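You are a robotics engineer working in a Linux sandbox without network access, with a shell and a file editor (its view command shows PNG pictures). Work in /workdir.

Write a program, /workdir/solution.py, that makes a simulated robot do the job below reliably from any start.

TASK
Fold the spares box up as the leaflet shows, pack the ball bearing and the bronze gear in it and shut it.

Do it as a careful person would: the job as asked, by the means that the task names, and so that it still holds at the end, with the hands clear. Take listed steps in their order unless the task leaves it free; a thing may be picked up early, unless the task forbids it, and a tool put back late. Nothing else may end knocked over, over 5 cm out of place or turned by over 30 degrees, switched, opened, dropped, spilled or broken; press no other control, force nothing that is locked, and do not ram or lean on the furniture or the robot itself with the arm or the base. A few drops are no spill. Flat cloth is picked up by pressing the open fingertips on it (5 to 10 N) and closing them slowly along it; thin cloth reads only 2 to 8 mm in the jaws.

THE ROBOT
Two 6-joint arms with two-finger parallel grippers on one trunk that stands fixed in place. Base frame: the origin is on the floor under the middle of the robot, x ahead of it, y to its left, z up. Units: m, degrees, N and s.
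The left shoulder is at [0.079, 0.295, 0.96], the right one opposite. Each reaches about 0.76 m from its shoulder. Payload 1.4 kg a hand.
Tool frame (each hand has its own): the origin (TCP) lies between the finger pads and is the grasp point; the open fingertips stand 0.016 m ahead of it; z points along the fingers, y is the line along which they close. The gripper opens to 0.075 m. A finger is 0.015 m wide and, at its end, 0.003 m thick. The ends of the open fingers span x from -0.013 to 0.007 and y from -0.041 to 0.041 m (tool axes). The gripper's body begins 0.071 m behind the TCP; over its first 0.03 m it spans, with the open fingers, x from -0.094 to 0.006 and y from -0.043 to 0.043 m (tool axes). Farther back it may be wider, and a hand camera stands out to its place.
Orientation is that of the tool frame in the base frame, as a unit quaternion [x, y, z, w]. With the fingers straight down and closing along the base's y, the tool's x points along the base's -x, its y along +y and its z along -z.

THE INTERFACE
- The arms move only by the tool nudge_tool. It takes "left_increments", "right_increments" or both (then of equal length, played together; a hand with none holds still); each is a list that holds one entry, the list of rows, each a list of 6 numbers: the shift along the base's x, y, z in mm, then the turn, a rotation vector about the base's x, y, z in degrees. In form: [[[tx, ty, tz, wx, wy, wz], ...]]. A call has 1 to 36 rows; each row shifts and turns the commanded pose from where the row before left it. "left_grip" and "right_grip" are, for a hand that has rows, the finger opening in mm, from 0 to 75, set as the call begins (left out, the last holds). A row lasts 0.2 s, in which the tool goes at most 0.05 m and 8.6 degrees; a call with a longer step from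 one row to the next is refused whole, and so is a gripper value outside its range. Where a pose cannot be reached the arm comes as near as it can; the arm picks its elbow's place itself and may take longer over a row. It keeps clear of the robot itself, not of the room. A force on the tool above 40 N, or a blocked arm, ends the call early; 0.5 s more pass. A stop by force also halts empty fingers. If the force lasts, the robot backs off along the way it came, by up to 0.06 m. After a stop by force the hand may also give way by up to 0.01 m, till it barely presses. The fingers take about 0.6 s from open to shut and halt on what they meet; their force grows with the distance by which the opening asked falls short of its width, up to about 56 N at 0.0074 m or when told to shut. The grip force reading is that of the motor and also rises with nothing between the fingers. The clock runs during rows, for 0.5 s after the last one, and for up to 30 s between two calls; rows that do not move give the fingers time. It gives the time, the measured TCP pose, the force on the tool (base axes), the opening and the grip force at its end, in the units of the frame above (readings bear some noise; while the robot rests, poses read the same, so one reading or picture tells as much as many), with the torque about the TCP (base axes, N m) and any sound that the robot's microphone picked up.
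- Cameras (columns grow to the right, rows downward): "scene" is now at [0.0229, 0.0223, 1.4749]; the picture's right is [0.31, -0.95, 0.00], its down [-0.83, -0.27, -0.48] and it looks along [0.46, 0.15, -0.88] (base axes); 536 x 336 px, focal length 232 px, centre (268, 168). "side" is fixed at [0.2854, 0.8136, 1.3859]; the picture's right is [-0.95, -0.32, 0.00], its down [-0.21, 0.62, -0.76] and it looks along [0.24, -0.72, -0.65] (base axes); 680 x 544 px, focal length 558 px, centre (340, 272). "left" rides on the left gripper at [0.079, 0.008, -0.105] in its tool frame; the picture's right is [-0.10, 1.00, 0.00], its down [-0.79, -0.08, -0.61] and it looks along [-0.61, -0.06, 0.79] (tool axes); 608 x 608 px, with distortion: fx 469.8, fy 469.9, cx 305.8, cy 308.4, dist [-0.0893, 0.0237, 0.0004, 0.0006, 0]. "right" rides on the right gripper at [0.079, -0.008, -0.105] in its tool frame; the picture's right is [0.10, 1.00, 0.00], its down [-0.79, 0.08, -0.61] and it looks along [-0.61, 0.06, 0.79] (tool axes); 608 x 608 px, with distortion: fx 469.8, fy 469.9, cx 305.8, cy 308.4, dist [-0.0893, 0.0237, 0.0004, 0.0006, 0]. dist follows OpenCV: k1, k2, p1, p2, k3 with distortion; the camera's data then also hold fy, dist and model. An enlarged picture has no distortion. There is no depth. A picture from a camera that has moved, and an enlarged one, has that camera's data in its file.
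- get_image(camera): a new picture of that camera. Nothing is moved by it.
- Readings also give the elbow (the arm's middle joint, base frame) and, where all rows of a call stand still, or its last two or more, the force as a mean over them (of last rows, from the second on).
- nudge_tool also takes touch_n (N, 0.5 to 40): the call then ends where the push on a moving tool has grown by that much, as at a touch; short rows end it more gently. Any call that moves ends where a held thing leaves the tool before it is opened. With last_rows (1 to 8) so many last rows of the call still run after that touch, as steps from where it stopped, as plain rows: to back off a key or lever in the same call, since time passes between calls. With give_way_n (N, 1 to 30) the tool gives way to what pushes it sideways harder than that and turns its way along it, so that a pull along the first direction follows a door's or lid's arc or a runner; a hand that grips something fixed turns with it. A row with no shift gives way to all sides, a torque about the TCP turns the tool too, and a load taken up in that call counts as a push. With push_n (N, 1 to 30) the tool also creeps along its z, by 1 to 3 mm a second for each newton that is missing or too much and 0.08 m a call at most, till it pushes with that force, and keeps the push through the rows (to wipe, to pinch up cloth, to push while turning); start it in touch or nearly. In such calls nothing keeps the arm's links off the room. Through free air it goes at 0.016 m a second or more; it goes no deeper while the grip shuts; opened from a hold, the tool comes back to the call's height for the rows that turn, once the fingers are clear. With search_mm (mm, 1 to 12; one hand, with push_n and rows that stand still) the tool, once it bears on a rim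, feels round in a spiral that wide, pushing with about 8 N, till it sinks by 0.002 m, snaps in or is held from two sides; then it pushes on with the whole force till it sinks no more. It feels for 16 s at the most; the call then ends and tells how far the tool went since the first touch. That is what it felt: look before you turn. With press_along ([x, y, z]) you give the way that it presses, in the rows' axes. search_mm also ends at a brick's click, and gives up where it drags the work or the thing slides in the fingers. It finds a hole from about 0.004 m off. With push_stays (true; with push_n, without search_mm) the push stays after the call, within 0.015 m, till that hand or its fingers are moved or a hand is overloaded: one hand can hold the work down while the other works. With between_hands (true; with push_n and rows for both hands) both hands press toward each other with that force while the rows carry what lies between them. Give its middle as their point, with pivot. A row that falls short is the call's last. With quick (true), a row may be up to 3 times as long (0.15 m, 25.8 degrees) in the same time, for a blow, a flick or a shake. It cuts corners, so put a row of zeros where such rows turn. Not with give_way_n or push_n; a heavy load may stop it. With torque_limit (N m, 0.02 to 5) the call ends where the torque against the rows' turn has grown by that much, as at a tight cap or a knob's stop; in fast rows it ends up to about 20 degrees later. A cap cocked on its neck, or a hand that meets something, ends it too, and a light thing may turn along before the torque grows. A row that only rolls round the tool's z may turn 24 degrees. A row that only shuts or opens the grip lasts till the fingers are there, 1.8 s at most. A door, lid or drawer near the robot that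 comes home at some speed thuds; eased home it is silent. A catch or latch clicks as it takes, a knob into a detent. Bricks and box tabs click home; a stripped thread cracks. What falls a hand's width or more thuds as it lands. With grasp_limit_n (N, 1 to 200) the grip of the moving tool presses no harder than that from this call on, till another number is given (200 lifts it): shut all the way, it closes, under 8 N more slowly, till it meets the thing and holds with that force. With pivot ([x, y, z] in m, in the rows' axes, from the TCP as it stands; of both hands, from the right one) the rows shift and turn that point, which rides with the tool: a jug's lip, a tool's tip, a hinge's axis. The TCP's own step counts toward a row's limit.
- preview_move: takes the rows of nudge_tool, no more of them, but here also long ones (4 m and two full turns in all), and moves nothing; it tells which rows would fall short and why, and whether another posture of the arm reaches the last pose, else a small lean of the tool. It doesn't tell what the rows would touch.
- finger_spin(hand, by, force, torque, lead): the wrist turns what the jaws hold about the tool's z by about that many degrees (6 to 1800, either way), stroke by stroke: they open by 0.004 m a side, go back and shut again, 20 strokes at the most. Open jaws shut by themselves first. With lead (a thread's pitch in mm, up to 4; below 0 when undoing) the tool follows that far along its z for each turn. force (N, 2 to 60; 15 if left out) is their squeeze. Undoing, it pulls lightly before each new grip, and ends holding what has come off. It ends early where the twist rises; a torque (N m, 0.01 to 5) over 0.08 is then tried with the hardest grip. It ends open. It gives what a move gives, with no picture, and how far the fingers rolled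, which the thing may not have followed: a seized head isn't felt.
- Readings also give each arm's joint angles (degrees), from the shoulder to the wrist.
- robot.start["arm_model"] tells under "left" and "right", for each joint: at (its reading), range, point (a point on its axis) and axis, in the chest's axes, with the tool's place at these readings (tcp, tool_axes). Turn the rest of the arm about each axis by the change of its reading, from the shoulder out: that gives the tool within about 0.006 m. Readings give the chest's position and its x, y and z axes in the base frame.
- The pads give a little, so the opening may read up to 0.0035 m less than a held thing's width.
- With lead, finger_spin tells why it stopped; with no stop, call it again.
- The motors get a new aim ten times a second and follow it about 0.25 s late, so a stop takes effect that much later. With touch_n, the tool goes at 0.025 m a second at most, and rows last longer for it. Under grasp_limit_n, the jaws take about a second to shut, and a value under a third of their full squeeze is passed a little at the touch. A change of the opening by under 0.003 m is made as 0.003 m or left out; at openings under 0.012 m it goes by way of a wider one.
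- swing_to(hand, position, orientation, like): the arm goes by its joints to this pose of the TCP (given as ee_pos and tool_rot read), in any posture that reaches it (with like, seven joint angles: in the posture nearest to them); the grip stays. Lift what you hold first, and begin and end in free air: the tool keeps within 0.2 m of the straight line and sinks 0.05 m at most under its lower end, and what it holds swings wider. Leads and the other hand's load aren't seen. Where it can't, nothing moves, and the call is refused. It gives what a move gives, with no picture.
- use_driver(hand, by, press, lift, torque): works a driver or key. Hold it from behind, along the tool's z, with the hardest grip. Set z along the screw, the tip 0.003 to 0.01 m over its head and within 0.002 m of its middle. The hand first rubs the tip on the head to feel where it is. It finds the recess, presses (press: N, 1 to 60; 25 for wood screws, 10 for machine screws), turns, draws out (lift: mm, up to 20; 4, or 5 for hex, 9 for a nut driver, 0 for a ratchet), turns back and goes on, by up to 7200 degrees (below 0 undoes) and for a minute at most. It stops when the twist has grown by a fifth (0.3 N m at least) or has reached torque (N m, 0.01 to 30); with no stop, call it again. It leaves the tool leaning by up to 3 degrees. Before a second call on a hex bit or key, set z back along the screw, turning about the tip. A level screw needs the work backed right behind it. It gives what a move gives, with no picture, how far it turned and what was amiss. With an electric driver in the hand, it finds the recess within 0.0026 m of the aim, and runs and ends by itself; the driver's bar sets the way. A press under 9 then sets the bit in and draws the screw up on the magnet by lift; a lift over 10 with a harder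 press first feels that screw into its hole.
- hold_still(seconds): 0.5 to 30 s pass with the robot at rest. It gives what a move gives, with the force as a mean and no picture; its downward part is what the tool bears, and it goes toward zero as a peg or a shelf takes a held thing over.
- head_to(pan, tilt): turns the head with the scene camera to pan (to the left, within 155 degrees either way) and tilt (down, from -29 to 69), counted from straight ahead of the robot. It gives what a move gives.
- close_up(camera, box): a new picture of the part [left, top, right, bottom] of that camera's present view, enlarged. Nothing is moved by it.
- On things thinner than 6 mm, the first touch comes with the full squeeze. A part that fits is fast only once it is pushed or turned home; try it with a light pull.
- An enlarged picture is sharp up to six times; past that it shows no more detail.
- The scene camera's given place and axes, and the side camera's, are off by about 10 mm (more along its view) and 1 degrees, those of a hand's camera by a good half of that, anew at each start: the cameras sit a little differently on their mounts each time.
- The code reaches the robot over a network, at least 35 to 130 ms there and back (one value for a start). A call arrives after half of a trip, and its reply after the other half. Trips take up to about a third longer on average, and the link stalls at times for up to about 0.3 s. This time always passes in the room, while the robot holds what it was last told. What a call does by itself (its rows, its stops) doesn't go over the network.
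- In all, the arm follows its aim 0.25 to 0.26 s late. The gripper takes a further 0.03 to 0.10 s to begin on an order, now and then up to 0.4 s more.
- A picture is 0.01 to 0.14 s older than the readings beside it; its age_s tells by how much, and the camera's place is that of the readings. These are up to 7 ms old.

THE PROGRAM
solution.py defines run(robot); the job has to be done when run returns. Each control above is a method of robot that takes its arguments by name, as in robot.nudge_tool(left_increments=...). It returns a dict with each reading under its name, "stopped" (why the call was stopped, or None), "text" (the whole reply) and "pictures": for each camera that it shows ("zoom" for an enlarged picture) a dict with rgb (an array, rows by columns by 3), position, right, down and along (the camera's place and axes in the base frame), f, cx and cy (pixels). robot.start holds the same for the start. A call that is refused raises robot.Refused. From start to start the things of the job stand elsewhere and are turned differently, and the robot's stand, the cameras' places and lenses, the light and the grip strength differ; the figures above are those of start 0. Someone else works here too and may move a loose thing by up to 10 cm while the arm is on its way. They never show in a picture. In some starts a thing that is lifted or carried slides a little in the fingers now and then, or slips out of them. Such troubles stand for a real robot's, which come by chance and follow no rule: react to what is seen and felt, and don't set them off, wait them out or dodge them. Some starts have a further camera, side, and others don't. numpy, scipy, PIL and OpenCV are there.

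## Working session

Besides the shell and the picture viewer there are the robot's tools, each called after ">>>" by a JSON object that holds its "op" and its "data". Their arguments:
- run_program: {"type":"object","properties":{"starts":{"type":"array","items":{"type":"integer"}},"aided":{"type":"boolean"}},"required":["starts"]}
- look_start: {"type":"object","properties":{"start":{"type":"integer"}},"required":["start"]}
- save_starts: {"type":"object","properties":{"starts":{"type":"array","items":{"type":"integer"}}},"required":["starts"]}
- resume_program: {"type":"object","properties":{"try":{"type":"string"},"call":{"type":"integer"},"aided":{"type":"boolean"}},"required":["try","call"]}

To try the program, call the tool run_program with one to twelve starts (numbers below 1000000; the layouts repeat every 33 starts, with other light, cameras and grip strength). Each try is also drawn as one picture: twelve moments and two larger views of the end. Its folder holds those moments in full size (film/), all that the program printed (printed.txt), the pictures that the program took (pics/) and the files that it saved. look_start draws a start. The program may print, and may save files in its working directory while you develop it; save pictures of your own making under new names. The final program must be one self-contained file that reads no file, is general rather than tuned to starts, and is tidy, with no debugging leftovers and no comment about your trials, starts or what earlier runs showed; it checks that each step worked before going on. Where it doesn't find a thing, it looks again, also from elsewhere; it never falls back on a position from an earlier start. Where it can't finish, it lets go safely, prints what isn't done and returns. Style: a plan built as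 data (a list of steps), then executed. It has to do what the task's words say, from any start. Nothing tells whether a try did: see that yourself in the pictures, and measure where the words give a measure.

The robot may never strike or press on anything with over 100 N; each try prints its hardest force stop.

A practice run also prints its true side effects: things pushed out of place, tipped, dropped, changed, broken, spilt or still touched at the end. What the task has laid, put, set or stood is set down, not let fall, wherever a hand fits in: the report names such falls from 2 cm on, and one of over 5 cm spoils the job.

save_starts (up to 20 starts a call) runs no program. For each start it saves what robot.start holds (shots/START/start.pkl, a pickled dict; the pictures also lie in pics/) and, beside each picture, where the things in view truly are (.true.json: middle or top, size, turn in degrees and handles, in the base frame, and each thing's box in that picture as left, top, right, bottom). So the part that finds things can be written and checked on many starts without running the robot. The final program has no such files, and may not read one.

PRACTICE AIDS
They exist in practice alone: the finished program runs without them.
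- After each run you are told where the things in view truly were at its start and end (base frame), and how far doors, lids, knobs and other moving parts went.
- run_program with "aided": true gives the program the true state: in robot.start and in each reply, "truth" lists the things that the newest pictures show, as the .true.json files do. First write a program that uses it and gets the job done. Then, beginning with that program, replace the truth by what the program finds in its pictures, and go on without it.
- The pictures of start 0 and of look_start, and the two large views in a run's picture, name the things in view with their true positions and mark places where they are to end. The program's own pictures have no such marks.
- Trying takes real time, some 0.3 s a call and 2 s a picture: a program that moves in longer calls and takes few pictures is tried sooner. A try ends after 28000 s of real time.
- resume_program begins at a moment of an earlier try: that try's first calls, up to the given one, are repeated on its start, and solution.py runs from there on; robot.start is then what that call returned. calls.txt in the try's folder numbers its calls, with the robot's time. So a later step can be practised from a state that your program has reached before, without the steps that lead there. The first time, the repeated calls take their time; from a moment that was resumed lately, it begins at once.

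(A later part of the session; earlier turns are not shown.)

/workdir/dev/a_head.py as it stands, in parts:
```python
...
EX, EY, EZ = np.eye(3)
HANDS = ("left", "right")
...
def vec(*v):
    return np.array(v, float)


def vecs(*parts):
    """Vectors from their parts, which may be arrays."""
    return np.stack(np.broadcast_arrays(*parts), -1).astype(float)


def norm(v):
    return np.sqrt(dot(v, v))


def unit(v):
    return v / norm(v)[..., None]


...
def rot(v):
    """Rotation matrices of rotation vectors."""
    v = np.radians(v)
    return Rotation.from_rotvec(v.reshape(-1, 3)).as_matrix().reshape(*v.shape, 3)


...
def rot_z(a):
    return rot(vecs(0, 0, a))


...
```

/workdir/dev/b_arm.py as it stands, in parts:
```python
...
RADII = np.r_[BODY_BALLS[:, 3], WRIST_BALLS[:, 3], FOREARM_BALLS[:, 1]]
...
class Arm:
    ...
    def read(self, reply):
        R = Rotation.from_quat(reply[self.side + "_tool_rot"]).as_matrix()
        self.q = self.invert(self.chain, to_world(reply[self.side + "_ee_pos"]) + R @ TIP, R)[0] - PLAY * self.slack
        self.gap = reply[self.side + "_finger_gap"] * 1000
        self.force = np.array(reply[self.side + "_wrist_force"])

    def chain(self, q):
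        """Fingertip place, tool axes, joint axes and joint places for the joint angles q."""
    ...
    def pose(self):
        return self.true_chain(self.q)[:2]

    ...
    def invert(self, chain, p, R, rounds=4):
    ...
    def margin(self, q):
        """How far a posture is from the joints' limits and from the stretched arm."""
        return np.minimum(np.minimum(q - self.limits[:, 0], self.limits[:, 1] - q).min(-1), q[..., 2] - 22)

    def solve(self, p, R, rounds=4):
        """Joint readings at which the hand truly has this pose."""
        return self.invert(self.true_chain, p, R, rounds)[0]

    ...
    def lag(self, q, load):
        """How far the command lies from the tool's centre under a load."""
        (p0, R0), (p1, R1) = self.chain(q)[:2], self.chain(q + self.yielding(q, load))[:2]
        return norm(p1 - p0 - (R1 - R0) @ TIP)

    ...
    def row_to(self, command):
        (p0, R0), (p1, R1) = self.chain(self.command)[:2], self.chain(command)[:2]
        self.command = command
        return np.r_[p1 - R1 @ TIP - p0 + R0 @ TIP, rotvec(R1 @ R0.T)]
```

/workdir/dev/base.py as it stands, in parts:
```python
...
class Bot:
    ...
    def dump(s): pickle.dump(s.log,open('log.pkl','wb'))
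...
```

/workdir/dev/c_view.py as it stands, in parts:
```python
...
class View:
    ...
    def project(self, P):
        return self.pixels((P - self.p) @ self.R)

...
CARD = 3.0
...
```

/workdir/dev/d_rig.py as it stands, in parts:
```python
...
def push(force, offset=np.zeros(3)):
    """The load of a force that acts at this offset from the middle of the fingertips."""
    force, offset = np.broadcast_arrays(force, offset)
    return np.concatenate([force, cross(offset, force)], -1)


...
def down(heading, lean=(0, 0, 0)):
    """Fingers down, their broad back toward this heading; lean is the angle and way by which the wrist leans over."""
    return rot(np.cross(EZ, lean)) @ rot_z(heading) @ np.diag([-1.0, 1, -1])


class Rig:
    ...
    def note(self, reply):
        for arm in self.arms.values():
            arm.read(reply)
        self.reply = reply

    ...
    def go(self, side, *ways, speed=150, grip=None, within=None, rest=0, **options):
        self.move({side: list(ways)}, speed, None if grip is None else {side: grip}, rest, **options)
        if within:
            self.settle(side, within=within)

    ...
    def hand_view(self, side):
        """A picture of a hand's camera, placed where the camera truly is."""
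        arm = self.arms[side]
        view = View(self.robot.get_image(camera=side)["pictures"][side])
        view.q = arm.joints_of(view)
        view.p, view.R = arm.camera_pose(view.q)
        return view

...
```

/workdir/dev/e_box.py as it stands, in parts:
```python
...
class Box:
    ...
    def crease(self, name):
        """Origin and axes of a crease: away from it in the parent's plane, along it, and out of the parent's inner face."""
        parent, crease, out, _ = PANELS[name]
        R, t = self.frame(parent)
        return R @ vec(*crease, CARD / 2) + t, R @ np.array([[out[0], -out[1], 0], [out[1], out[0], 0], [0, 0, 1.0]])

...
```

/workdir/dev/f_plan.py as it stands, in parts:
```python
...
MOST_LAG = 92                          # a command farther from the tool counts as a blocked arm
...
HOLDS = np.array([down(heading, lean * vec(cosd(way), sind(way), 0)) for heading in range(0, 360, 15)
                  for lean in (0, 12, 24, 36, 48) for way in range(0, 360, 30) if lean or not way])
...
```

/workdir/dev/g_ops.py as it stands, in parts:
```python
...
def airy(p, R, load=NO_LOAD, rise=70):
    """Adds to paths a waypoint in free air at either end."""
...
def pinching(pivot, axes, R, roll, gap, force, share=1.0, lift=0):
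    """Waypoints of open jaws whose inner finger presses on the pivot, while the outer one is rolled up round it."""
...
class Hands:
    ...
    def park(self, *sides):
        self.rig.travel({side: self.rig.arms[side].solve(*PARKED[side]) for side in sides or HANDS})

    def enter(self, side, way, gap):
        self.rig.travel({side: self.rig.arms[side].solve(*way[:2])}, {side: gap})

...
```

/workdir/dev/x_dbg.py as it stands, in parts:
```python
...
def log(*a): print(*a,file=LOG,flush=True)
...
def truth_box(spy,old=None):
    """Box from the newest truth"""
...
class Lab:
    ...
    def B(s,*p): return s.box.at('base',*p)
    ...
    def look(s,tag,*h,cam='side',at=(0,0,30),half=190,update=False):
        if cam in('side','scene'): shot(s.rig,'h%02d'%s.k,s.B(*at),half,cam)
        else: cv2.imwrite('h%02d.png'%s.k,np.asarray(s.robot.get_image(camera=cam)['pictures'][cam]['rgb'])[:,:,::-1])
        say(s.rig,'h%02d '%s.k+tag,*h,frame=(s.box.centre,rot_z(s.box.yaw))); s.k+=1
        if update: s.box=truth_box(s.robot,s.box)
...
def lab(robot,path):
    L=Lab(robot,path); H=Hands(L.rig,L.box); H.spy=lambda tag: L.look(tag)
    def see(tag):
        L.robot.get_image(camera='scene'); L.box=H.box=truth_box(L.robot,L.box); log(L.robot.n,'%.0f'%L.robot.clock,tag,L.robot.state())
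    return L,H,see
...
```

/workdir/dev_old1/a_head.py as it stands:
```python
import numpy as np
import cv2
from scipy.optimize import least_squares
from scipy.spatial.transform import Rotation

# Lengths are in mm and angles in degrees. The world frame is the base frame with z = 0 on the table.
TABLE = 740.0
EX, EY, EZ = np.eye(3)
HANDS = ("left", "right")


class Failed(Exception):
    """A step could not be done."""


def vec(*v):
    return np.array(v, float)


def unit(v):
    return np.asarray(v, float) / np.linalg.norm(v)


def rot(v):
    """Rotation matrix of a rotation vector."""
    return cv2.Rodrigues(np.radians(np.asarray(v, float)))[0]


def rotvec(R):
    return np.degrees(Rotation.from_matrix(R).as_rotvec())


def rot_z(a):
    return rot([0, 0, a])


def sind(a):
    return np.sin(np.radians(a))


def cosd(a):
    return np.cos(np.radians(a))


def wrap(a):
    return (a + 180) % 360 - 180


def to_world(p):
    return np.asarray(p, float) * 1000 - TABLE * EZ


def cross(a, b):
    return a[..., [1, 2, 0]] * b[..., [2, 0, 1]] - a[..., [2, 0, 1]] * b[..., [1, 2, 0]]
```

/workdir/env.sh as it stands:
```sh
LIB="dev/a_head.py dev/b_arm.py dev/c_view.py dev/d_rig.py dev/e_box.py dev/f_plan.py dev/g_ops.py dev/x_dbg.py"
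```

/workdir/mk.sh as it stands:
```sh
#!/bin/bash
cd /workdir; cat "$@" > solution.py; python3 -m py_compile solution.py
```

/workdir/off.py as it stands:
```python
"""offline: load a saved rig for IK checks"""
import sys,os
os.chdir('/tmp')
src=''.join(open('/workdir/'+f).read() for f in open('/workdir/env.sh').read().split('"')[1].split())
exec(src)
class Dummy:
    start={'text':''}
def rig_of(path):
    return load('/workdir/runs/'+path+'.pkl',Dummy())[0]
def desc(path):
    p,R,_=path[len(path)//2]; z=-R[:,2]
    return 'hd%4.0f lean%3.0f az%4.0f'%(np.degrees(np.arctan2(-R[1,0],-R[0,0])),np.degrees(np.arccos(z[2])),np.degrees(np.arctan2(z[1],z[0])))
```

View /tmp/m.png

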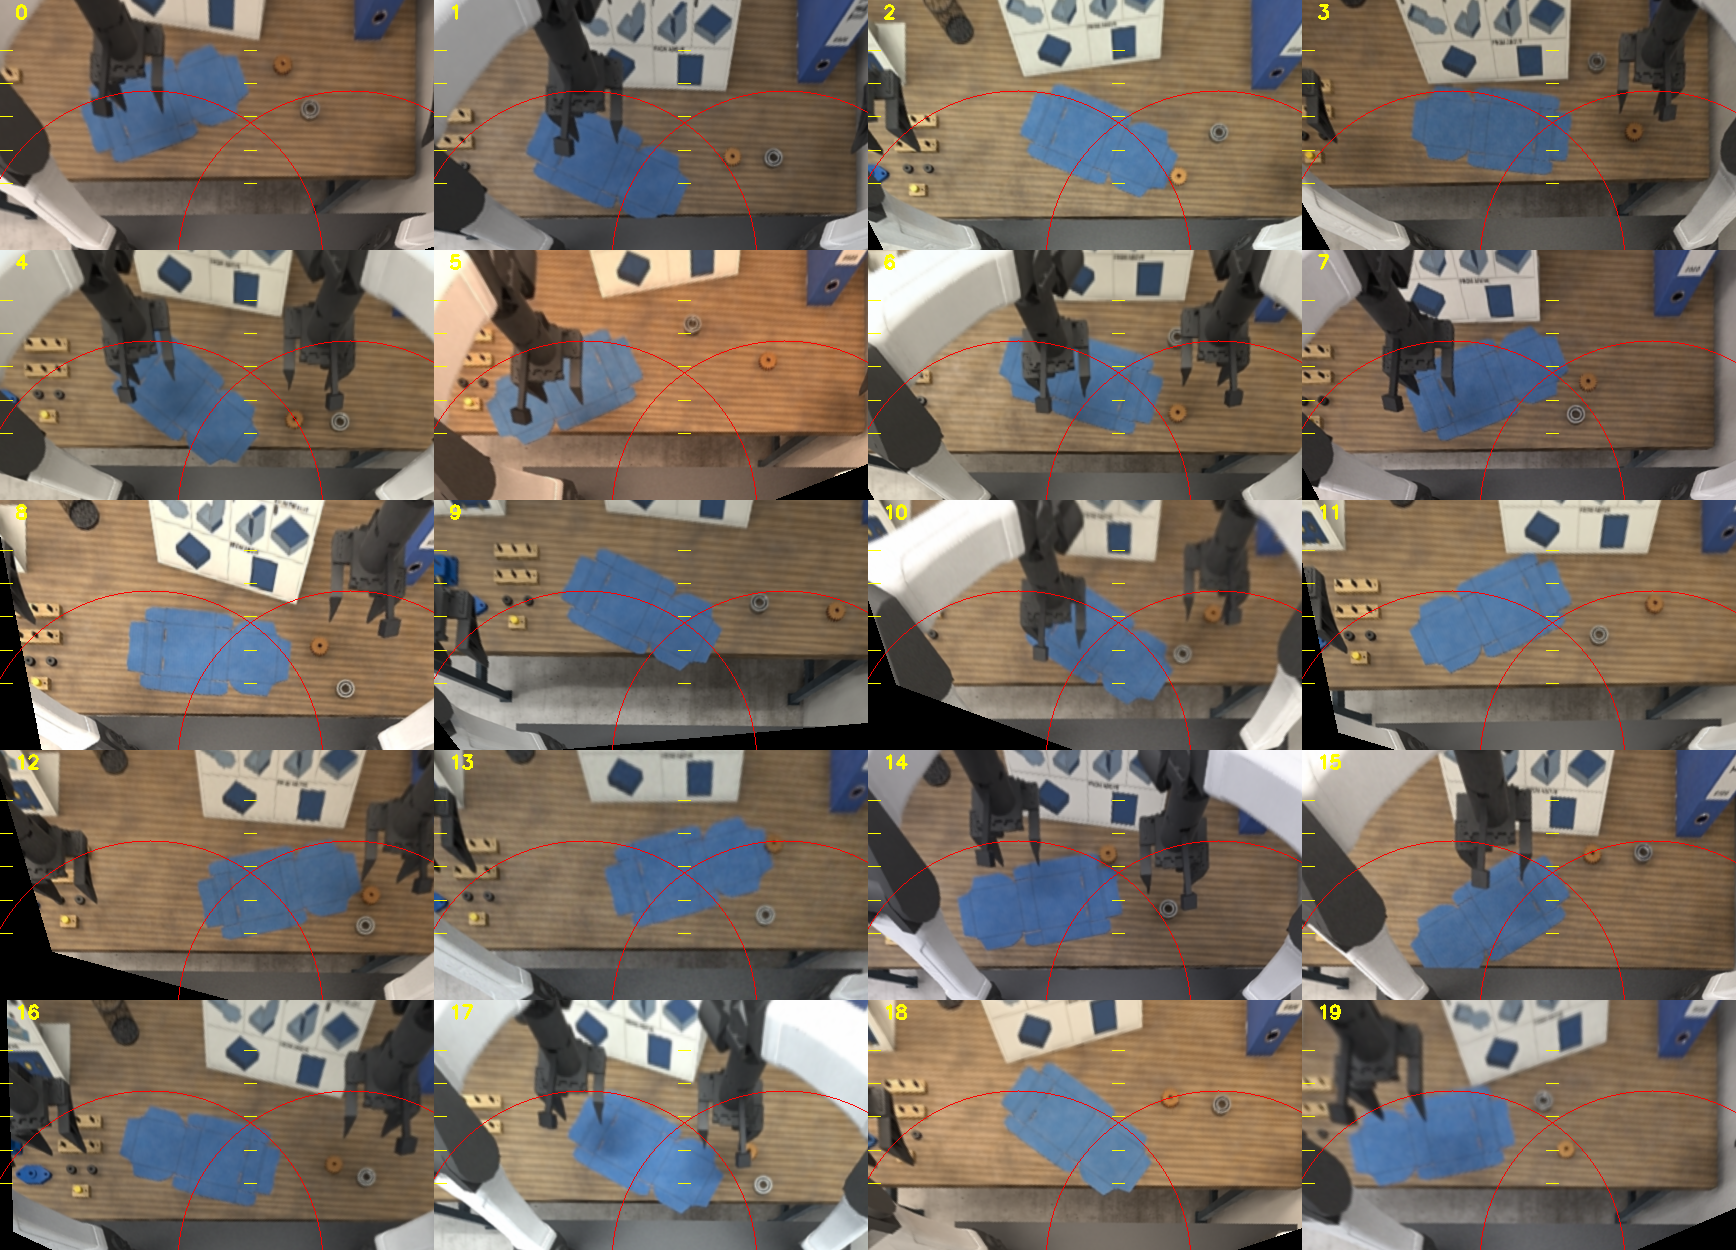

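```bash
cd /workdir; tail -27 runs/031_start6/solution.py; cat an23.py | head -40; tail -5 runs/031_start6/log.txt | cut -c1-300
```

```text
    p,R,axes,points=arm.chain(arm.q); J=cross(axes,p-points); w=1/(STIFFNESS*arm.friction(arm.q))
    return np.linalg.lstsq(J*w[:,None],(arm.command-arm.q-arm.sag)*STIFFNESS*w,rcond=None)[0]
import re
def run(robot):
    L=Lab(robot,'027_start6/a'); rig=L.rig; robot=L.robot
    rig.go('left',(vec(350,300,120),down(0)))
    rig.go('right',(vec(350,-300,120),down(0)),grip=0)
    rng=np.random.default_rng(1); out=[]; A,Bq=rig.arms['left'],rig.arms['right']
    def rand(arm,p,hd):
        for _ in range(50):
            az=rng.uniform(0,360); R=down(hd+rng.uniform(-105,105),rng.uniform(0,45)*vec(cosd(az),sind(az)*1,0)+vec(0,-np.sign(hd)*8,0))
            q,m=arm.invert(arm.chain,p,R,arm.q0)
            if m<0.5 and np.min(np.minimum(q-arm.limits[:,0],arm.limits[:,1]-q))>4: return R,q
        return None,None
    def rows(arm,qs):
        c=arm.command; r=[arm.row_to(q).tolist() for q in qs]; arm.command=c; return r
    while len(out)<700:
        pr=vec(rng.uniform(320,460),rng.uniform(-40,40),80); Rr,qr=rand(Bq,pr,35)
        pl=pr+vec(rng.uniform(-130,130),rng.uniform(-30,20),rng.uniform(-50,50)); Rl,ql=rand(A,pl,-35)
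        if Rr is None or Rl is None: continue
        az=rng.uniform(-25,25); d=vec(sind(az),cosd(az),0)
        q1,m=A.invert(A.chain,pl+330*d,Rl,ql)
        if m>0.5: continue
        r=robot.preview_move(left_increments=[rows(A,[q1,q1,ql])],right_increments=[rows(Bq,[Bq.command,qr,qr])]); t=r['text']
        out.append((pr,Rr,qr,pl,Rl,ql,d,t))
        if len(out)<6: log(t)
    pickle.dump(out,open('prev.pkl','wb'))
exec(open('/workdir/off.py').read())
import time
rig=rig_of('027_start6/a')
for cx,cy,yaw in ((422,106,-14),(400,0,0),(400,0,45),(380,0,90),(450,0,0)):
  for name,sg in(('left side',1),('right side',-1)):
    H=Hands(rig,Box((cx,cy),yaw,{'left side':86 if sg<0 else 22,'right side':22 if sg<0 else 0})); t=time.time()
    spots=[H.box.at('base',sg*x,y,3) for x,y in((50,0),(20,0),(50,25),(50,-25))]
    c=H.pair(lambda h:H.holds(h,spots,[H.box]),lambda h:H.sweeps(h,name,[22,45,70,95,125,152],[(37,0),(37,20),(37,-20)],86,220))
    print(cx,cy,yaw,name,'%.2f'%c[0],*((c[1],desc(c[2]),desc(c[3]),c[4],c[5]) if len(c)>1 else ()),'%.1fs'%(time.time()-t))
left hand would fall short: row 3 (row 3: the arm would meet the other arm; short by 0.245 m and 0.0 degrees; another posture of the arm reaches the last pose)
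left hand would fall short: row 3 (row 3: the arm would meet the other arm; short by 0.128 m and 0.0 degrees; another posture of the arm reaches the last pose)
left hand would fall short: row 3 (row 3: the arm would meet the other arm; short by 0.038 m and 0.0 degrees; another posture of the arm reaches the last pose)
left hand would fall short: row 3 (row 3: the arm would meet the other arm; short by 0.154 m and 0.0 degrees; another posture of the arm reaches the last pose)
left hand would fall short: row 3 (row 3: the arm would meet the other arm; short by 0.038 m and 0.0 degrees; another posture of the arm reaches the last pose)
```

```bash
cd /workdir; cat > dev/h1.py <<'E'
import re
def body_samples(rig,robot,n=260):
    rng=np.random.default_rng(2); out=[]
    def rows(arm,qs):
        c=arm.command; r=[arm.row_to(q).tolist() for q in qs]; arm.command=c; return r
    while len(out)<n:
        h=HANDS[len(out)%2]; A=rig.arms[h]; sg=1 if h=='left' else -1
        R=HOLDS[rng.integers(len(HOLDS))]; p=vec(rng.uniform(130,250),sg*rng.uniform(-120,200),rng.uniform(0,170)); d=unit(vec(1,sg*rng.uniform(0,0.8),0))
        qs=A.invert(A.chain,p+np.linspace(260,0,6)[:,None]*d,R)[0]
        if A.margin(qs).min()<3: continue
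        t=robot.preview_move(**{h+'_increments':[rows(A,[qs[0],qs[0],qs[-1]])]})['text']
        out.append((h,p,R,d,t))
    pickle.dump(out,open('body.pkl','wb'))
def ratchet(self,name,length,S0=11,S1=8,H=4,top=26,F=21,places=(0,25,-25),crease=None,side=None):
    rig=self.rig; inside=68-length
    origin,axes=self.box.crease(crease or name)
    s,heading,lean=[a.ravel() for a in np.meshgrid(places,(90,-90),np.arange(-24,25,6))]
    level=axes@rot(vecs(lean,0,0))@rot_z(heading)@down(0); pivots=origin+vecs(-inside,s,CARD/2)@axes.T; choices=[]
    for h in [side] if side else HANDS:
        path=[pinching(pivots,axes,level,*stage) for stage in((0,75,F-2),(12,68,F-2),(top,58,F-4))]
        ways=self.ways(h,*airy(*[np.stack(part,1) for part in zip(*path)]),(75,75,68,58,70),[self.box]*5,(name,),merit=1.2-np.abs(lean)/60-np.abs(s)/200,keep=1)
        if len(ways.score): choices.append((ways.score[0],h,ways.index[0],ways.path(0)))
    score,side,i,path=max(choices,key=lambda c:c[0])
    log('ratchet',name,side,'score %.2f lean %d s %d'%(score,lean[i],s[i]),'S',S0,S1,'H',H,'top',top)
    arm,pivot,level=rig.arms[side],pivots[i],level[i]
    def at(roll,gap,share=1.0,lift=0,force=F,rise=0,H=0):
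        p,R,load=pinching(pivot,axes,level,roll,gap,10,share,lift)
        force=min(force,10*MOST_LAG/arm.lag(arm.solve(p,R),load))
        p,R,load=pinching(pivot+rise*EZ,axes,level,roll,gap,force,share,lift)
        return p,R,load+push(-H*axes[:,0])
    def follow_pivot():
        p,R=arm.pose(); finger=p-R[:,1]*np.sign(R[:,1]@axes[:,0])*arm.gap/2
        return pivot+axes[:,0]*((finger-pivot)@axes[:,0])
    def st(tag,truth=False):
        p,R=arm.pose(); y=R[:,1]*np.sign(R[:,1]@axes[:,0]); a=axes.T@(p-y*arm.gap/2-origin)
        t=''
        if truth:
            rig.robot.get_image(camera=side); b=truth_box(rig.robot,self.box); t=' th%.0f a%.0f'%(sum(b.angles[n] for n in {name,crease or name}),(b.crease(crease or name)[0]-p+y*arm.gap/2)@axes[:,0])
        trace.append('%s A%.0f r%.0f g%.1f F%.0f/%.0f%s'%(tag,a[0],np.degrees(np.arcsin(y[2])),arm.gap,arm.force[2],-arm.goal[2][2],t))
    trace=[]; low=-2.6
    self.enter(side,path[0],75)
    rig.go(side,at(low,75,force=0,rise=5),within=1.5)
    rig.go(side,at(low,75,force=0),at(low,75,0.75),speed=12); st('land')
    for stroke in range(5):
        rig.go(side,at(low,arm.gap-6,0.8,H=H/2),grip=22,rest=3,grasp_limit_n=S0); st('close')
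        if arm.gap<36: break
        pivot=follow_pivot(); rig.go(side,at(12,arm.gap-2,1,4,H=H),grip=22,speed=40,grasp_limit_n=S0); st('12')
        pivot=follow_pivot(); rig.go(side,at(top,arm.gap-5,1,3,H=H),grip=22,speed=40,grasp_limit_n=S1); st('top',True)
        while arm.gap<58:
            pivot=follow_pivot(); rig.go(side,at(top,arm.gap+14),grip=arm.gap+14,grasp_limit_n=200)
        pivot=follow_pivot(); rig.go(side,at(top/2,74),at(low,74,0.8),grip=74,grasp_limit_n=200); st('back',True)
        log('   ','|'.join(trace)); trace=[]
    while arm.gap<58:
        pivot=follow_pivot(); rig.go(side,at(low,arm.gap+14),grip=arm.gap+14,grasp_limit_n=200)
    rig.go(side,at(low,arm.gap,force=0),at(low,arm.gap,force=0,rise=10),(path[-1][0],at(0,75)[1])); self.park(side)
    log('   ','|'.join(trace))
def run(robot):
    L,H,see=lab(robot,'017_start6/drag')
    H.park(); see('start'); body_samples(L.rig,L.robot)
    for a,k in ((('right side',45),dict()),(('left side',45),dict(S0=13,S1=9)),(('inner wall',48.6),dict(S0=11,S1=7,H=0,crease='wall top',places=(0,))),(('lid flap',34.5),dict(top=32))):
        try: ratchet(H,*a,**k); see('')
        except Failed as e: log('FAILED',e); L.look('f'); break
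E
. ./env.sh; ./mk.sh $LIB dev/h1.py
```

```text
(no output)
```

>>> {"op": "resume_program", "data": {"try": "017_start6", "call": 62, "aided": true}}

```text
start 6: the program ran to its end; ended at 415 s after 458 calls; force stops 0; side effects: none; picture: runs/036_start6/film.png
truly, at the start (base frame, m): spares box middle [0.448, 0.044, 0.741], turned -16.0 degrees; ball bearing middle [0.58, -0.178, 0.749], turned -97.0 degrees; spares box inside top [0.449, 0.046, 0.743], turned -16.0 degrees; bronze gear middle [0.361, -0.182, 0.748], turned 30.0 degrees; spares box left side middle [0.353, 0.072, 0.741], turned to 0.0 degrees (shut 90.0, open 0.0); spares box left back ear middle [0.382, 0.167, 0.741], turned to 0.0 degrees (shut 90.0, open 0.0); spares box inner wall middle [0.406, -0.101, 0.741], turned to 0.0 degrees (shut 90.0, open 0.0); spares box left front ear middle [0.325, -0.026, 0.741], turned to -0.0 degrees (shut 90.0, open 0.0); spares box wall top middle [0.413, -0.076, 0.741], turned to -0.0 degrees (shut 90.0, open 0.0); spares box front wall middle [0.42, -0.051, 0.741], turned to -0.0 degrees (shut 90.0, open 0.0); spares box back wall middle [0.477, 0.139, 0.741], turned to -0.0 degrees (shut 90.0, open 0.0); spares box left lid wing middle [0.419, 0.257, 0.741], turned to 0.0 degrees (shut 90.0, open 0.0); spares box right front ear middle [0.515, -0.082, 0.741], turned to -0.0 degrees (shut 90.0, open 0.0); spares box lid middle [0.503, 0.229, 0.741], turned to 0.0 degrees (shut 90.0, open 0.0); spares box right side middle [0.544, 0.016, 0.741], turned to 0.0 degrees (shut 90.0, open 0.0); spares box right back ear middle [0.571, 0.111, 0.741], turned to 0.0 degrees (shut 90.0, open 0.0)
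truly, at the end (base frame, m): spares box middle [0.357, 0.125, 0.742], turned -19.0 degrees; ball bearing middle [0.58, -0.178, 0.749], turned -97.0 degrees; spares box inside top [0.357, 0.127, 0.743], turned -19.0 degrees; bronze gear middle [0.361, -0.182, 0.748], turned 30.0 degrees; spares box left back ear middle [0.298, 0.25, 0.753], turned to 0.2 degrees (shut 90.0, open 0.0); spares box left lid wing middle [0.335, 0.34, 0.742], turned to 0.4 degrees (shut 90.0, open 0.0); spares box lid middle [0.419, 0.308, 0.742], turned to -0.0 degrees (shut 90.0, open 0.0); spares box back wall middle [0.389, 0.219, 0.742], turned to 0.1 degrees (shut 90.0, open 0.0); spares box lid flap middle [0.447, 0.391, 0.749], turned to 25.6 degrees (shut 90.0, open 0.0); spares box left side middle [0.266, 0.156, 0.753], turned to 30.0 degrees (shut 90.0, open 0.0); spares box right lid wing middle [0.504, 0.282, 0.742], turned to 0.3 degrees (shut 90.0, open 0.0); spares box right back ear middle [0.481, 0.187, 0.747], turned to 0.1 degrees (shut 90.0, open 0.0); priming bung middle [0.33, 0.605, 0.756], turned -90.0 degrees; spares box left front ear middle [0.233, 0.06, 0.753], turned to 0.2 degrees (shut 90.0, open 0.0); spares box right side middle [0.45, 0.094, 0.748], turned to 15.4 degrees (shut 90.0, open 0.0); spares box inner wall middle [0.308, -0.017, 0.743], turned to -0.7 degrees (shut 90.0, open 0.0)
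truly, parts that move: spares box left side turns from 90 (shut) to 0 (open) degrees: 0 at the start, 0 to 63.2 on the way, 30 at the end; spares box left back ear turns from 90 (shut) to 0 (open) degrees: 0 at the start, 0 to 0.3 on the way, 0.2 at the end; spares box inner wall turns from 90 (shut) to 0 (open) degrees: 0 at the start, -1.3 to 15.1 on the way, -0.7 at the end; spares box left front ear turns from 90 (shut) to 0 (open) degrees: -0 at the start, -0 to 0.3 on the way, 0.2 at the end; spares box wall top turns from 90 (shut) to 0 (open) degrees: -0 at the start, -0 to 20.6 on the way, 3.9 at the end; spares box front wall turns from 90 (shut) to 0 (open) degrees: -0 at the start, -0.8 to 0.4 on the way, -0.8 at the end; spares box back wall turns from 90 (shut) to 0 (open) degrees: -0 at the start, -0.1 to 0.2 on the way, 0.1 at the end; spares box left lid wing turns from 90 (shut) to 0 (open) degrees: 0 at the start, 0 to 0.4 on the way, 0.4 at the end
```

```bash
cd /workdir; ./L 60
```

```text
/workdir/runs/036_start6
64 107 start box [409, 123, 1] -19.0
ratchet right side left score 1.22 lean 0 s 0 S 11 8 H 4 top 26
    land A-24 r-3 g74.5 F25/21|close A-21 r-2 g65.4 F18/21|12 A-26 r10 g50.9 F17/21|top A-32 r23 g21.7 F13/16 th2 a30|back A-26 r-2 g73.7 F22/21 th2 a23
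    close A-26 r-2 g65.7 F17/21|12 A-29 r12 g59.7 F15/21|top A-38 r23 g38.4 F15/17 th6 a25|back A-30 r-2 g74.1 F22/21 th6 a17
    close A-30 r-2 g60.4 F18/21|12 A-37 r11 g59.3 F18/21|top A-45 r23 g31.9 F15/17 th9 a20|back A-38 r-2 g73.7 F23/21 th9 a13
    close A-37 r-3 g55.5 F17/21|12 A-40 r11 g49.4 F17/21|top A-51 r24 g45.2 F15/17 th32 a11|back A-44 r-2 g74.5 F21/21 th11 a3
    close A-41 r-3 g45.6 F17/21|12 A-46 r11 g42.6 F16/21|top A-53 r25 g38.4 F17/16 th41 a6|back A-50 r-2 g74.1 F22/21 th16 a2
    
376 198  box [365, 143, 1] -18.0 RS 16
ratchet left side left score 0.88 lean 18 s 0 S 13 9 H 4 top 26
    land A-19 r-2 g74.5 F26/21|close A-23 r-3 g69.9 F24/21|12 A-22 r10 g42.6 F18/21|top A-24 r24 g20.1 F22/21 th1 a25|back A-19 r-2 g73.3 F18/21 th1 a21
    close A-20 r-3 g68.0 F23/21|12 A-21 r11 g65.4 F22/21|top A-21 r26 g60.4 F21/21 th44 a24|back A-16 r-2 g74.5 F18/21 th17 a18
    close A-16 r-3 g64.2 F20/21|12 A-16 r12 g57.4 F19/21|top A-14 r26 g50.9 F21/21 th57 a17|back A-10 r-2 g74.1 F18/21 th25 a13
    close A-10 r-3 g57.8 F18/21|12 A-10 r11 g51.7 F21/21|top A-8 r26 g45.2 F21/21 th61 a13|back A-4 r-3 g73.7 F17/21 th28 a8
    close A-3 r-4 g51.3 F18/21|12 A-3 r12 g44.1 F22/21|top A-3 r26 g40.3 F23/21 th63 a9|back A2 r-3 g74.5 F16/21 th30 a4
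    
419 265  box [360, 146, 1] -18.0 RS 16 LS 30
ratchet inner wall left score 1.22 lean 0 s 0 S 11 7 H 0 top 26
    land A-19 r-2 g74.5 F26/21|close A-17 r-2 g68.8 F20/21|12 A-12 r13 g50.9 F15/21|top A-10 r24 g20.5 F14/21 th0 a17|back A-8 r-2 g74.5 F22/21 th1 a15
    close A-7 r-2 g65.0 F20/21|12 A-2 r13 g46.7 F14/21|top A-1 r24 g22.8 F14/21 th0 a14|back A2 r-2 g73.7 F22/21 th0 a11
    close A3 r-2 g61.2 F19/21|12 A5 r13 g57.4 F16/21|top A7 r26 g41.0 F14/21 th1 a8|back A10 r-2 g74.5 F22/21 th2 a5
    close A13 r-2 g54.7 F19/21|12 A12 r13 g54.0 F17/21|top A12 r26 g49.8 F16/21 th34 a5|back A15 r-2 g74.5 F23/21 th3 a2
    close A19 r-2 g52.8 F21/21|12 A20 r13 g48.3 F17/21|top A20 r26 g44.8 F17/21 th34 a-1|back A23 r-2 g74.1 F22/21 th3 a-4
    
465 334  box [357, 127, 2] -18.0 RS 15 LS 30 FW -1 TOP 4? IW -1?
ratchet lid flap left score 1.22 lean 0 s 0 S 11 8 H 4 top 32
    land A-33 r-2 g74.1 F23/21|close A-32 r-2 g66.9 F20/21|12 A-31 r11 g46.4 F16/21|top A-32 r29 g23.6 F19/21 th6 a33|back A-28 r-2 g73.3 F22/21 th6 a29
    close A-27 r-2 g63.1 F19/21|12 A-25 r12 g56.2 F16/21|top A-25 r30 g43.7 F16/21 th51 a19|back A-21 r-2 g73.7 F21/21 th24 a14
    close A-16 r-3 g52.4 F18/21|12 A-14 r11 g41.0 F16/21|top A-15 r29 g32.3 F19/21 th59 a7|back A-11 r-2 g74.5 F21/21 th27 a3
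    close A-6 r-3 g54.0 F19/21|12 A-4 r11 g33.4 F15/21|top A-12 r29 g31.5 F21/21 th48 a4|back A-10 r-2 g73.7 F21/21 th24 a2
    close A-5 r-3 g52.4 F19/21|12 A-5 r10 g34.6 F15/21|top A-5 r30 g30.4 F19/21 th48 a4|back A-4 r-2 g73.7 F22/21 th26 a2
    
520 415  box [357, 125, 2] -19.0 RS 15 LS 30 FW -1? TOP 4? IW -1 FLAP 26
```

```bash
cd /workdir; python3 - <<'E'
s=open('dev/h1.py').read()
i=s.index('def ratchet'); j=s.index("    trace=[]; low=-2.6")
body=s[i:j].replace('def ratchet','def probe')
body+='''    trace=[]; low=-2.6
    def th():
        r=rig.robot.get_image(camera='scene'); return rig.robot.T['spares box '+name]['now']
    def st(tag):
        p,R=arm.pose(); y=R[:,1]*np.sign(R[:,1]@axes[:,0]); b=axes.T@(p+y*arm.gap/2-origin)
        trace.append('%s r%.1f Bz%.1f g%.1f S%.1f th%.1f'%(tag,np.degrees(np.arcsin(y[2])),b[2]+1.5,arm.gap,rig.reply[side+'_grip_force'],th()))
    def zoom(k):
        p,R=arm.pose(); y=R[:,1]*np.sign(R[:,1]@axes[:,0]); v=rig.hand_view(side); u,w=v.project(p+y*arm.gap/2).astype(int)
        z=rig.robot.close_up(camera=side,box=[int(u-50),int(w-50),int(u+50),int(w+50)])['pictures']['zoom']; cv2.imwrite('h%02d.png'%k,np.asarray(z['rgb'])[:,:,::-1])
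    self.enter(side,path[0],75)
    rig.go(side,at(low,75,force=0,rise=5),within=1.5)
    rig.go(side,at(low,75,force=0),at(low,75,0.75),speed=12); st('land')
    for k,(S,share) in enumerate(((12,0.8),(15,0.8),(9,0.8))):
        rig.go(side,at(low,arm.gap-6,share),grip=50,rest=3,grasp_limit_n=S); st('close')
        if not k: zoom(0)
        for roll in (-1,1,3,5):
            pivot=follow_pivot(); rig.go(side,at(roll,arm.gap,1,0),speed=40); st(roll)
        if not k: zoom(1)
        rig.note(rig.robot.hold_still(seconds=5)); st('held')
        if not k: zoom(2)
        rig.go(side,at(low,arm.gap,0.9),speed=40); st('down')
        pivot=follow_pivot(); rig.go(side,at(low,74,0.8),grip=74); st('open')
        log(S,'|'.join(trace)); trace=[]
    rig.go(side,at(low,arm.gap,force=0),at(low,arm.gap,force=0,rise=10),(path[-1][0],at(0,75)[1])); self.park(side)
def run(robot):
    L,H,see=lab(robot,'017_start6/drag')
    H.park(); see('start')
    try: probe(H,'right side',45); see('')
    except Failed as e: log('FAILED',e); L.look('f')
'''
open('dev/h2.py','w').write(body)
E
. ./env.sh; ./mk.sh $LIB dev/h2.py
```

```text
(no output)
```

>>> {"op": "resume_program", "data": {"try": "017_start6", "call": 62, "aided": true}}

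```text
start 6: the program ran to its end; ended at 177 s after 65 calls; force stops 0; side effects: none; picture: runs/037_start6/film.png
truly, at the start (base frame, m): spares box middle [0.448, 0.044, 0.741], turned -16.0 degrees; ball bearing middle [0.58, -0.178, 0.749], turned -97.0 degrees; spares box inside top [0.449, 0.046, 0.743], turned -16.0 degrees; bronze gear middle [0.361, -0.182, 0.748], turned 30.0 degrees; spares box left side middle [0.353, 0.072, 0.741], turned to 0.0 degrees (shut 90.0, open 0.0); spares box left back ear middle [0.382, 0.167, 0.741], turned to 0.0 degrees (shut 90.0, open 0.0); spares box inner wall middle [0.406, -0.101, 0.741], turned to 0.0 degrees (shut 90.0, open 0.0); spares box left front ear middle [0.325, -0.026, 0.741], turned to -0.0 degrees (shut 90.0, open 0.0); spares box wall top middle [0.413, -0.076, 0.741], turned to -0.0 degrees (shut 90.0, open 0.0); spares box front wall middle [0.42, -0.051, 0.741], turned to -0.0 degrees (shut 90.0, open 0.0); spares box back wall middle [0.477, 0.139, 0.741], turned to -0.0 degrees (shut 90.0, open 0.0); spares box left lid wing middle [0.419, 0.257, 0.741], turned to 0.0 degrees (shut 90.0, open 0.0); spares box right front ear middle [0.515, -0.082, 0.741], turned to -0.0 degrees (shut 90.0, open 0.0); spares box lid middle [0.503, 0.229, 0.741], turned to 0.0 degrees (shut 90.0, open 0.0); spares box right side middle [0.544, 0.016, 0.741], turned to 0.0 degrees (shut 90.0, open 0.0); spares box right back ear middle [0.571, 0.111, 0.741], turned to 0.0 degrees (shut 90.0, open 0.0)
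truly, at the end (base frame, m): spares box middle [0.414, 0.121, 0.741], turned -19.0 degrees; ball bearing middle [0.58, -0.178, 0.749], turned -97.0 degrees; spares box inside top [0.415, 0.123, 0.743], turned -19.0 degrees; bronze gear middle [0.361, -0.182, 0.748], turned 30.0 degrees; spares box left lid wing middle [0.392, 0.335, 0.742], turned to 0.0 degrees (shut 90.0, open 0.0); spares box left back ear middle [0.352, 0.246, 0.742], turned to 0.2 degrees (shut 90.0, open 0.0); spares box left side middle [0.32, 0.153, 0.742], turned to 0.3 degrees (shut 90.0, open 0.0); spares box lid middle [0.476, 0.304, 0.742], turned to -0.0 degrees (shut 90.0, open 0.0); spares box back wall middle [0.446, 0.215, 0.742], turned to 0.0 degrees (shut 90.0, open 0.0); spares box lid flap middle [0.504, 0.389, 0.741], turned to -0.0 degrees (shut 90.0, open 0.0); priming bung middle [0.33, 0.605, 0.756], turned -90.0 degrees; spares box left front ear middle [0.288, 0.056, 0.742], turned to 0.1 degrees (shut 90.0, open 0.0); spares box right lid wing middle [0.561, 0.278, 0.742], turned to 0.0 degrees (shut 90.0, open 0.0); spares box right back ear middle [0.539, 0.183, 0.742], turned to 0.2 degrees (shut 90.0, open 0.0); spares box inner wall middle [0.366, -0.022, 0.742], turned to -0.0 degrees (shut 90.0, open 0.0); spares box front wall middle [0.382, 0.027, 0.742], turned to 0.3 degrees (shut 90.0, open 0.0)
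truly, parts that move: spares box left side turns from 90 (shut) to 0 (open) degrees: 0 at the start, 0 to 0.3 on the way, 0.3 at the end; spares box left back ear turns from 90 (shut) to 0 (open) degrees: 0 at the start, 0 to 0.2 on the way, 0.2 at the end; spares box inner wall turns from 90 (shut) to 0 (open) degrees: 0 at the start, 0 to 0 on the way, -0 at the end; spares box left front ear turns from 90 (shut) to 0 (open) degrees: -0 at the start, -0 to 0.1 on the way, 0.1 at the end; spares box wall top turns from 90 (shut) to 0 (open) degrees: -0 at the start, -0 to -0 on the way, -0 at the end; spares box front wall turns from 90 (shut) to 0 (open) degrees: -0 at the start, -0 to 0.4 on the way, 0.3 at the end; spares box back wall turns from 90 (shut) to 0 (open) degrees: -0 at the start, -0 to 0.1 on the way, 0 at the end; spares box left lid wing turns from 90 (shut) to 0 (open) degrees: 0 at the start, 0 to 0 on the way, 0 at the end
```

```bash
cd /workdir; cat runs/037*/log.txt | tr '|' '\n'; ./M 3 0.7 0 1 2
```

```text
64 107 start box [409, 123, 1] -19.0
ratchet right side left score 1.22 lean 0 s 0 S 11 8 H 4 top 26
12 land r-3.2 Bz-2.4 g74.5 S0.0 th0.2
close r-1.9 Bz-0.9 g64.2 S8.9 th0.8
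-1 r-0.8 Bz0.5 g64.2 S8.9 th2.3
1 r1.1 Bz2.8 g63.8 S7.7 th5.1
3 r3.4 Bz5.2 g60.0 S11.6 th7.8
5 r4.8 Bz6.8 g60.0 S10.1 th9.9
held r4.8 Bz6.8 g59.7 S10.3 th10.0
down r-2.5 Bz-1.7 g60.0 S12.0 th0.0
open r-3.1 Bz-2.5 g73.3 S0.1 th0.1
15 close r-2.3 Bz-1.1 g55.5 S14.4 th0.1
-1 r-1.0 Bz0.2 g55.5 S13.6 th1.7
1 r1.1 Bz2.2 g55.1 S13.9 th4.5
3 r3.1 Bz4.3 g55.1 S13.4 th7.0
5 r5.1 Bz6.3 g54.7 S11.9 th9.7
held r5.1 Bz6.3 g54.7 S10.7 th9.7
down r-2.8 Bz-2.0 g55.1 S12.9 th0.0
open r-2.8 Bz-2.6 g73.3 S0.1 th0.1
9 close r-2.8 Bz-1.8 g52.4 S10.8 th0.2
-1 r-0.9 Bz0.4 g52.4 S11.0 th2.6
1 r1.0 Bz2.1 g52.1 S10.3 th4.8
3 r2.8 Bz4.2 g52.1 S9.8 th7.1
5 r5.1 Bz6.2 g52.1 S9.3 th9.9
held r5.2 Bz6.2 g52.1 S8.7 th10.0
down r-2.5 Bz-1.9 g52.1 S10.1 th0.5
open r-2.9 Bz-2.7 g73.7 S0.0 th0.5
127 177  box [414, 121, 1] -19.0
```

View /tmp/m.png

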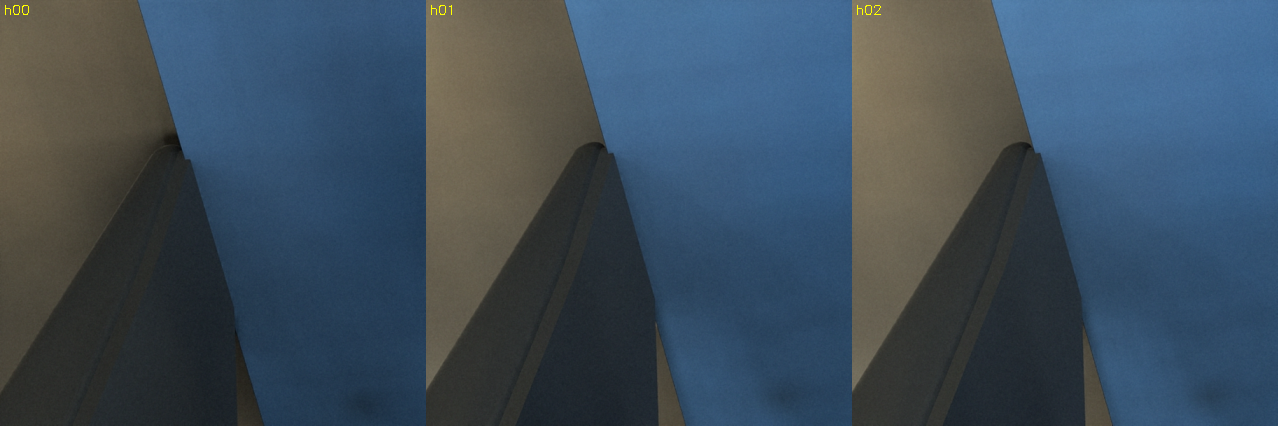

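```bash
cd /workdir
cat > an24.py <<'E'
exec(open('/workdir/off.py').read())
import re
rig=rig_of('017_start6/drag'); D=pickle.load(open('/workdir/runs/036_start6/body.pkl','rb'))
import collections
print(collections.Counter(re.sub(r'[\d.]+','#',t)[:110] for *_,t in D).most_common(6))
hit=[];free=[]
for h,p,R,d,t in D:
    A=rig.arms[h]; m=re.search(r"row 3: the arm would meet the robot's body; short by ([\d.]+) m",t)
    if m and 'row 1' not in t and 'row 2' not in t: hit.append((h,p+d*float(m.group(1))*1000,R))
    elif 'short' not in t: free.append((h,p,R))
def balls(h,p,R):
    A=rig.arms[h]; q=A.invert(A.chain,p,R)[0]; b=A.balls(q); 
    return np.r_[b,[p,A.chain(q)[3][2]]]
rad=np.r_[RADII,3,45]
Bh=np.array([balls(*x) for x in hit]); Bf=np.array([balls(*x) for x in free]); print(len(hit),len(free))
def sd(B,x):
    q=np.stack([B[...,0]-x[0],np.abs(B[...,1])-x[1],x[2]-B[...,2],B[...,2]-x[3]],-1)
    q=np.stack([q[...,0],q[...,1],np.maximum(q[...,2],q[...,3])],-1)
    return norm(np.maximum(q,0))+np.minimum(q.max(-1),0)-rad
r=least_squares(lambda x:np.r_[sd(Bh,x).min(1),np.minimum(sd(Bf,x).min(1),0)],[130,150,-100,300.],loss='soft_l1',f_scale=4); print(r.x)
e=sd(Bh,r.x); print(np.percentile(e.min(1),[0,5,25,50,75,95,100]),collections.Counter(e.argmin(1).tolist()))
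for i in np.argsort(-e.min(1))[:12]: k=e[i].argmin(); print(hit[i][0],hit[i][1],k,Bh[i,k],'%.0f'%e[i,k])
print(np.sort(sd(Bf,r.x).min(1))[:10])
E
python3 an24.py
```

```text
[('every row is in reach', 110), ("right hand would fall short: row # (row #: the arm would meet the robot's body; short by # m and # degrees; no", 78), ("left hand would fall short: row # (row #: the arm would meet the robot's body; short by # m and # degrees; no ", 72)]
150 110
[  72.3  242.1 -100.   673.3]
[-50.  -27.8  -1.5  15.2  33.5  71.5 138.1] Counter({22: 116, 20: 16, 11: 10, 19: 6, 17: 2})
left [263.9 262.8  21.4] 22 [214.8 357.  440.7] 138
right [ 265.8 -214.3   32.8] 11 [ 178.8 -316.1  124.5] 116
left [187.9 166.6  16.9] 11 [191.2 217.3 171. ] 105
left [197.4 156.8  39.4] 22 [212.8 265.8 445.9] 98
right [ 267.2 -230.5    4. ] 22 [ 209.1 -199.9  430.5] 92
left [213.6  52.2   1.2] 22 [202.7 203.5 435.6] 85
right [ 294.1 -173.2    2.3] 22 [ 191.4 -120.6  389.8] 74
left [274.8 192.2  22.8] 22 [189.8 113.5 383.3] 73
right [310.6  64.1   8.3] 22 [ 187.6 -167.3  427. ] 70
left [195.2  33.   21.5] 22 [182.9 136.7 408.8] 66
right [ 265.9 -235.2   70. ] 22 [ 179.7 -153.1  422.6] 62
left [265.2 185.4  62.5] 22 [178.4 122.1 399.2] 61
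[-61.  -60.  -55.2 -48.3 -45.9 -42.6 -41.8 -41.  -40.1 -39.1]
```

```bash
cd /workdir; cat >> an24.py <<'E'
print('----')
import cv2
im=np.full((700,1400,3),255,np.uint8)
for B,col in((Bf,(0,160,0)),(Bh,(0,0,255))):
    for b in B:
        k=(b[:22,0]-rad[:22]).argmin(); x=b[k,0]-rad[k]; y=abs(b[k,1]); z=b[k,2]
        cv2.putText(im,str(k),(int(y*1.5)+20,int(650-x*2)),0,0.35,col,1); cv2.putText(im,str(k),(int(z*1.5)+720,int(650-x*2)),0,0.35,col,1)
for x in range(0,300,50): cv2.putText(im,str(x),(0,650-x*2),0,0.4,(0,0,0),1)
for y in range(0,450,50): cv2.putText(im,str(y),(int(y*1.5)+20,690),0,0.4,(0,0,0),1); cv2.putText(im,str(y),(int(y*1.5)+720,690),0,0.4,(0,0,0),1)
cv2.imwrite('/tmp/m.png',im); print(rig.arms['left'].points)
E
python3 an24.py | sed -n '/----/,$p'
```

```text
----
[[ 60.1 300.2 179.1]
 [ 76.9 289.4 220. ]
 [148.9 243.1 469.7]
 [360.5 107.  451.1]
 [394.1  85.4 377.3]
 [361.  106.6 341.8]]
```

View /tmp/m.png

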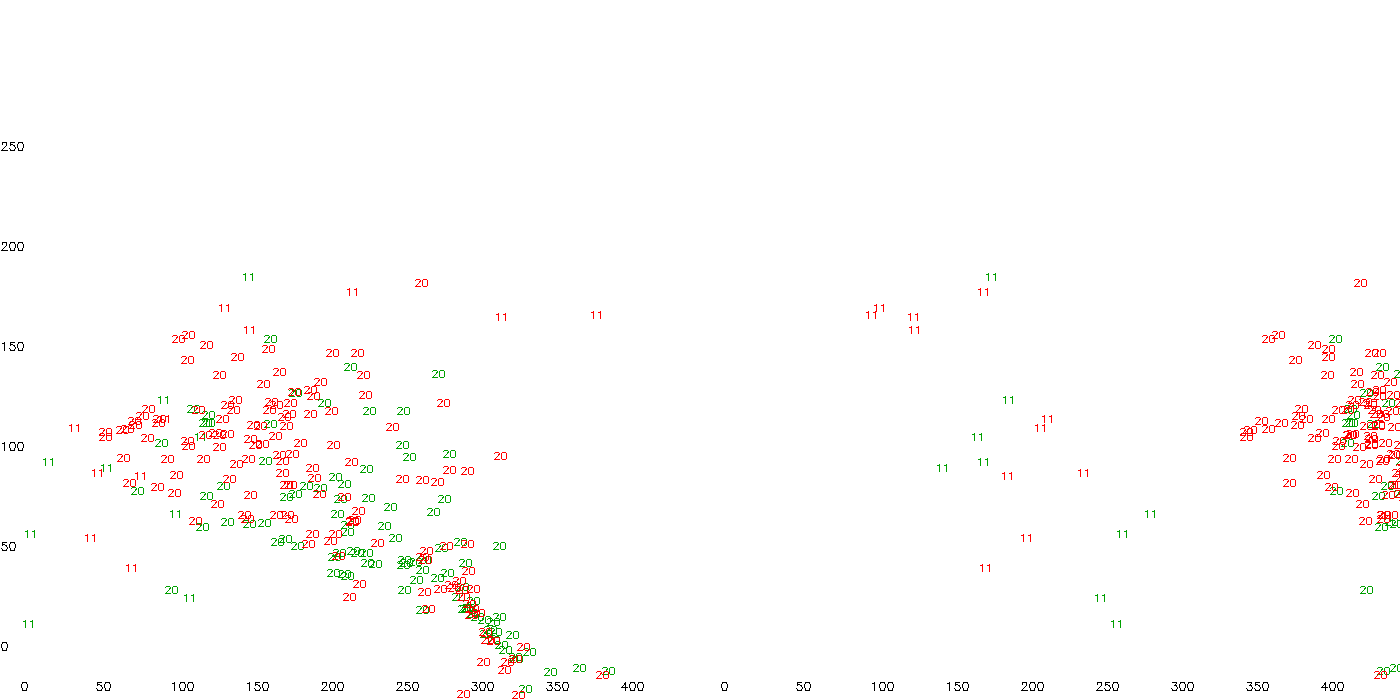

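```bash
cd /workdir; python3 - <<'E'
s=open('an24.py').read(); s=s[:s.index('def sd')]
s+='''
use=list(range(18))+[21]; Bh,Bf,rad=Bh[:,use],Bf[:,use],rad[use]
def box(B,x,lo,hi):
    q=np.stack([B[...,0]-x,np.maximum(lo-B[...,2],B[...,2]-hi)],-1); return norm(np.maximum(q,0))+np.minimum(q.max(-1),0)
def sd(B,x):
    own=np.stack([np.hypot(B[...,0]-60,np.abs(B[...,1])-300)-x[3],np.maximum(150-B[...,2],B[...,2]-x[4])],-1)
    return np.stack([box(B,*x[:3]),norm(np.maximum(own,0))+np.minimum(own.max(-1),0)],-1)-rad[:,None]
r=least_squares(lambda x:np.r_[sd(Bh,x).min((1,2)),np.minimum(sd(Bf,x).min((1,2)),0)],[150,100,170,60,260.],loss='soft_l1',f_scale=4); print(r.x)
e=sd(Bh,r.x); m=e.min((1,2)); print(np.percentile(m,[0,5,25,50,75,95,100]),collections.Counter(e.min(2).argmin(1).tolist()),collections.Counter(e.min(1).argmin(1).tolist()))
for i in np.r_[np.argsort(-m)[:8],np.argsort(m)[:4]]: k=e[i].min(1).argmin(); print(hit[i][0],hit[i][1],k,Bh[i,k],'%.0f'%m[i])
print(np.sort(sd(Bf,r.x).min((1,2)))[:10])
'''
open('an24.py','w').write(s)
E
python3 an24.py | tail -16
```

```text
150 110
[ 180.  -253.2  130.4   55.6  266.1]
[-19.8 -18.  -10.8   0.7   7.6  18.1  23.1] Counter({11: 38, 18: 21, 1: 19, 4: 11, 6: 11, 5: 10, 0: 10, 2: 8, 13: 6, 7: 4, 8: 4, 10: 3, 3: 3, 9: 1, 12: 1}) Counter({0: 146, 1: 4})
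left [214.4 -83.1 126. ] 1 [166.6 -26.3 161.5] 23
left [209.9 149.5  87. ] 1 [184.7 175.1 161. ] 23
left [206.   35.1 114.2] 8 [196.2   9.4 160.6] 22
left [216.6 207.9  96.7] 5 [179.2 246.7 158.8] 20
right [226.1 -74.8 127.8] 8 [188.9 -54.8 161.3] 20
right [232.2   1.9  51.3] 9 [224.3  -7.2 164.5] 20
right [220.2  90.8  86.2] 5 [180.5  83.  157.8] 19
left [201.2 167.6  89.6] 18 [201.2 167.6  89.6] 18
right [297.6 -12.8  27. ] 11 [170.  -36.2 124.6] -20
left [249.5  20.8  15. ] 11 [174.2 116.3 122.5] -20
left [252.3 202.5   2.4] 13 [189.   78.4 135.1] -20
right [ 268.5 -201.6   45.5] 11 [ 174.8 -319.   107. ] -19
[-18.7 -10.8  -8.4  -6.   -4.7  -4.6  -4.4  -2.7  -2.1  -1.5]
```

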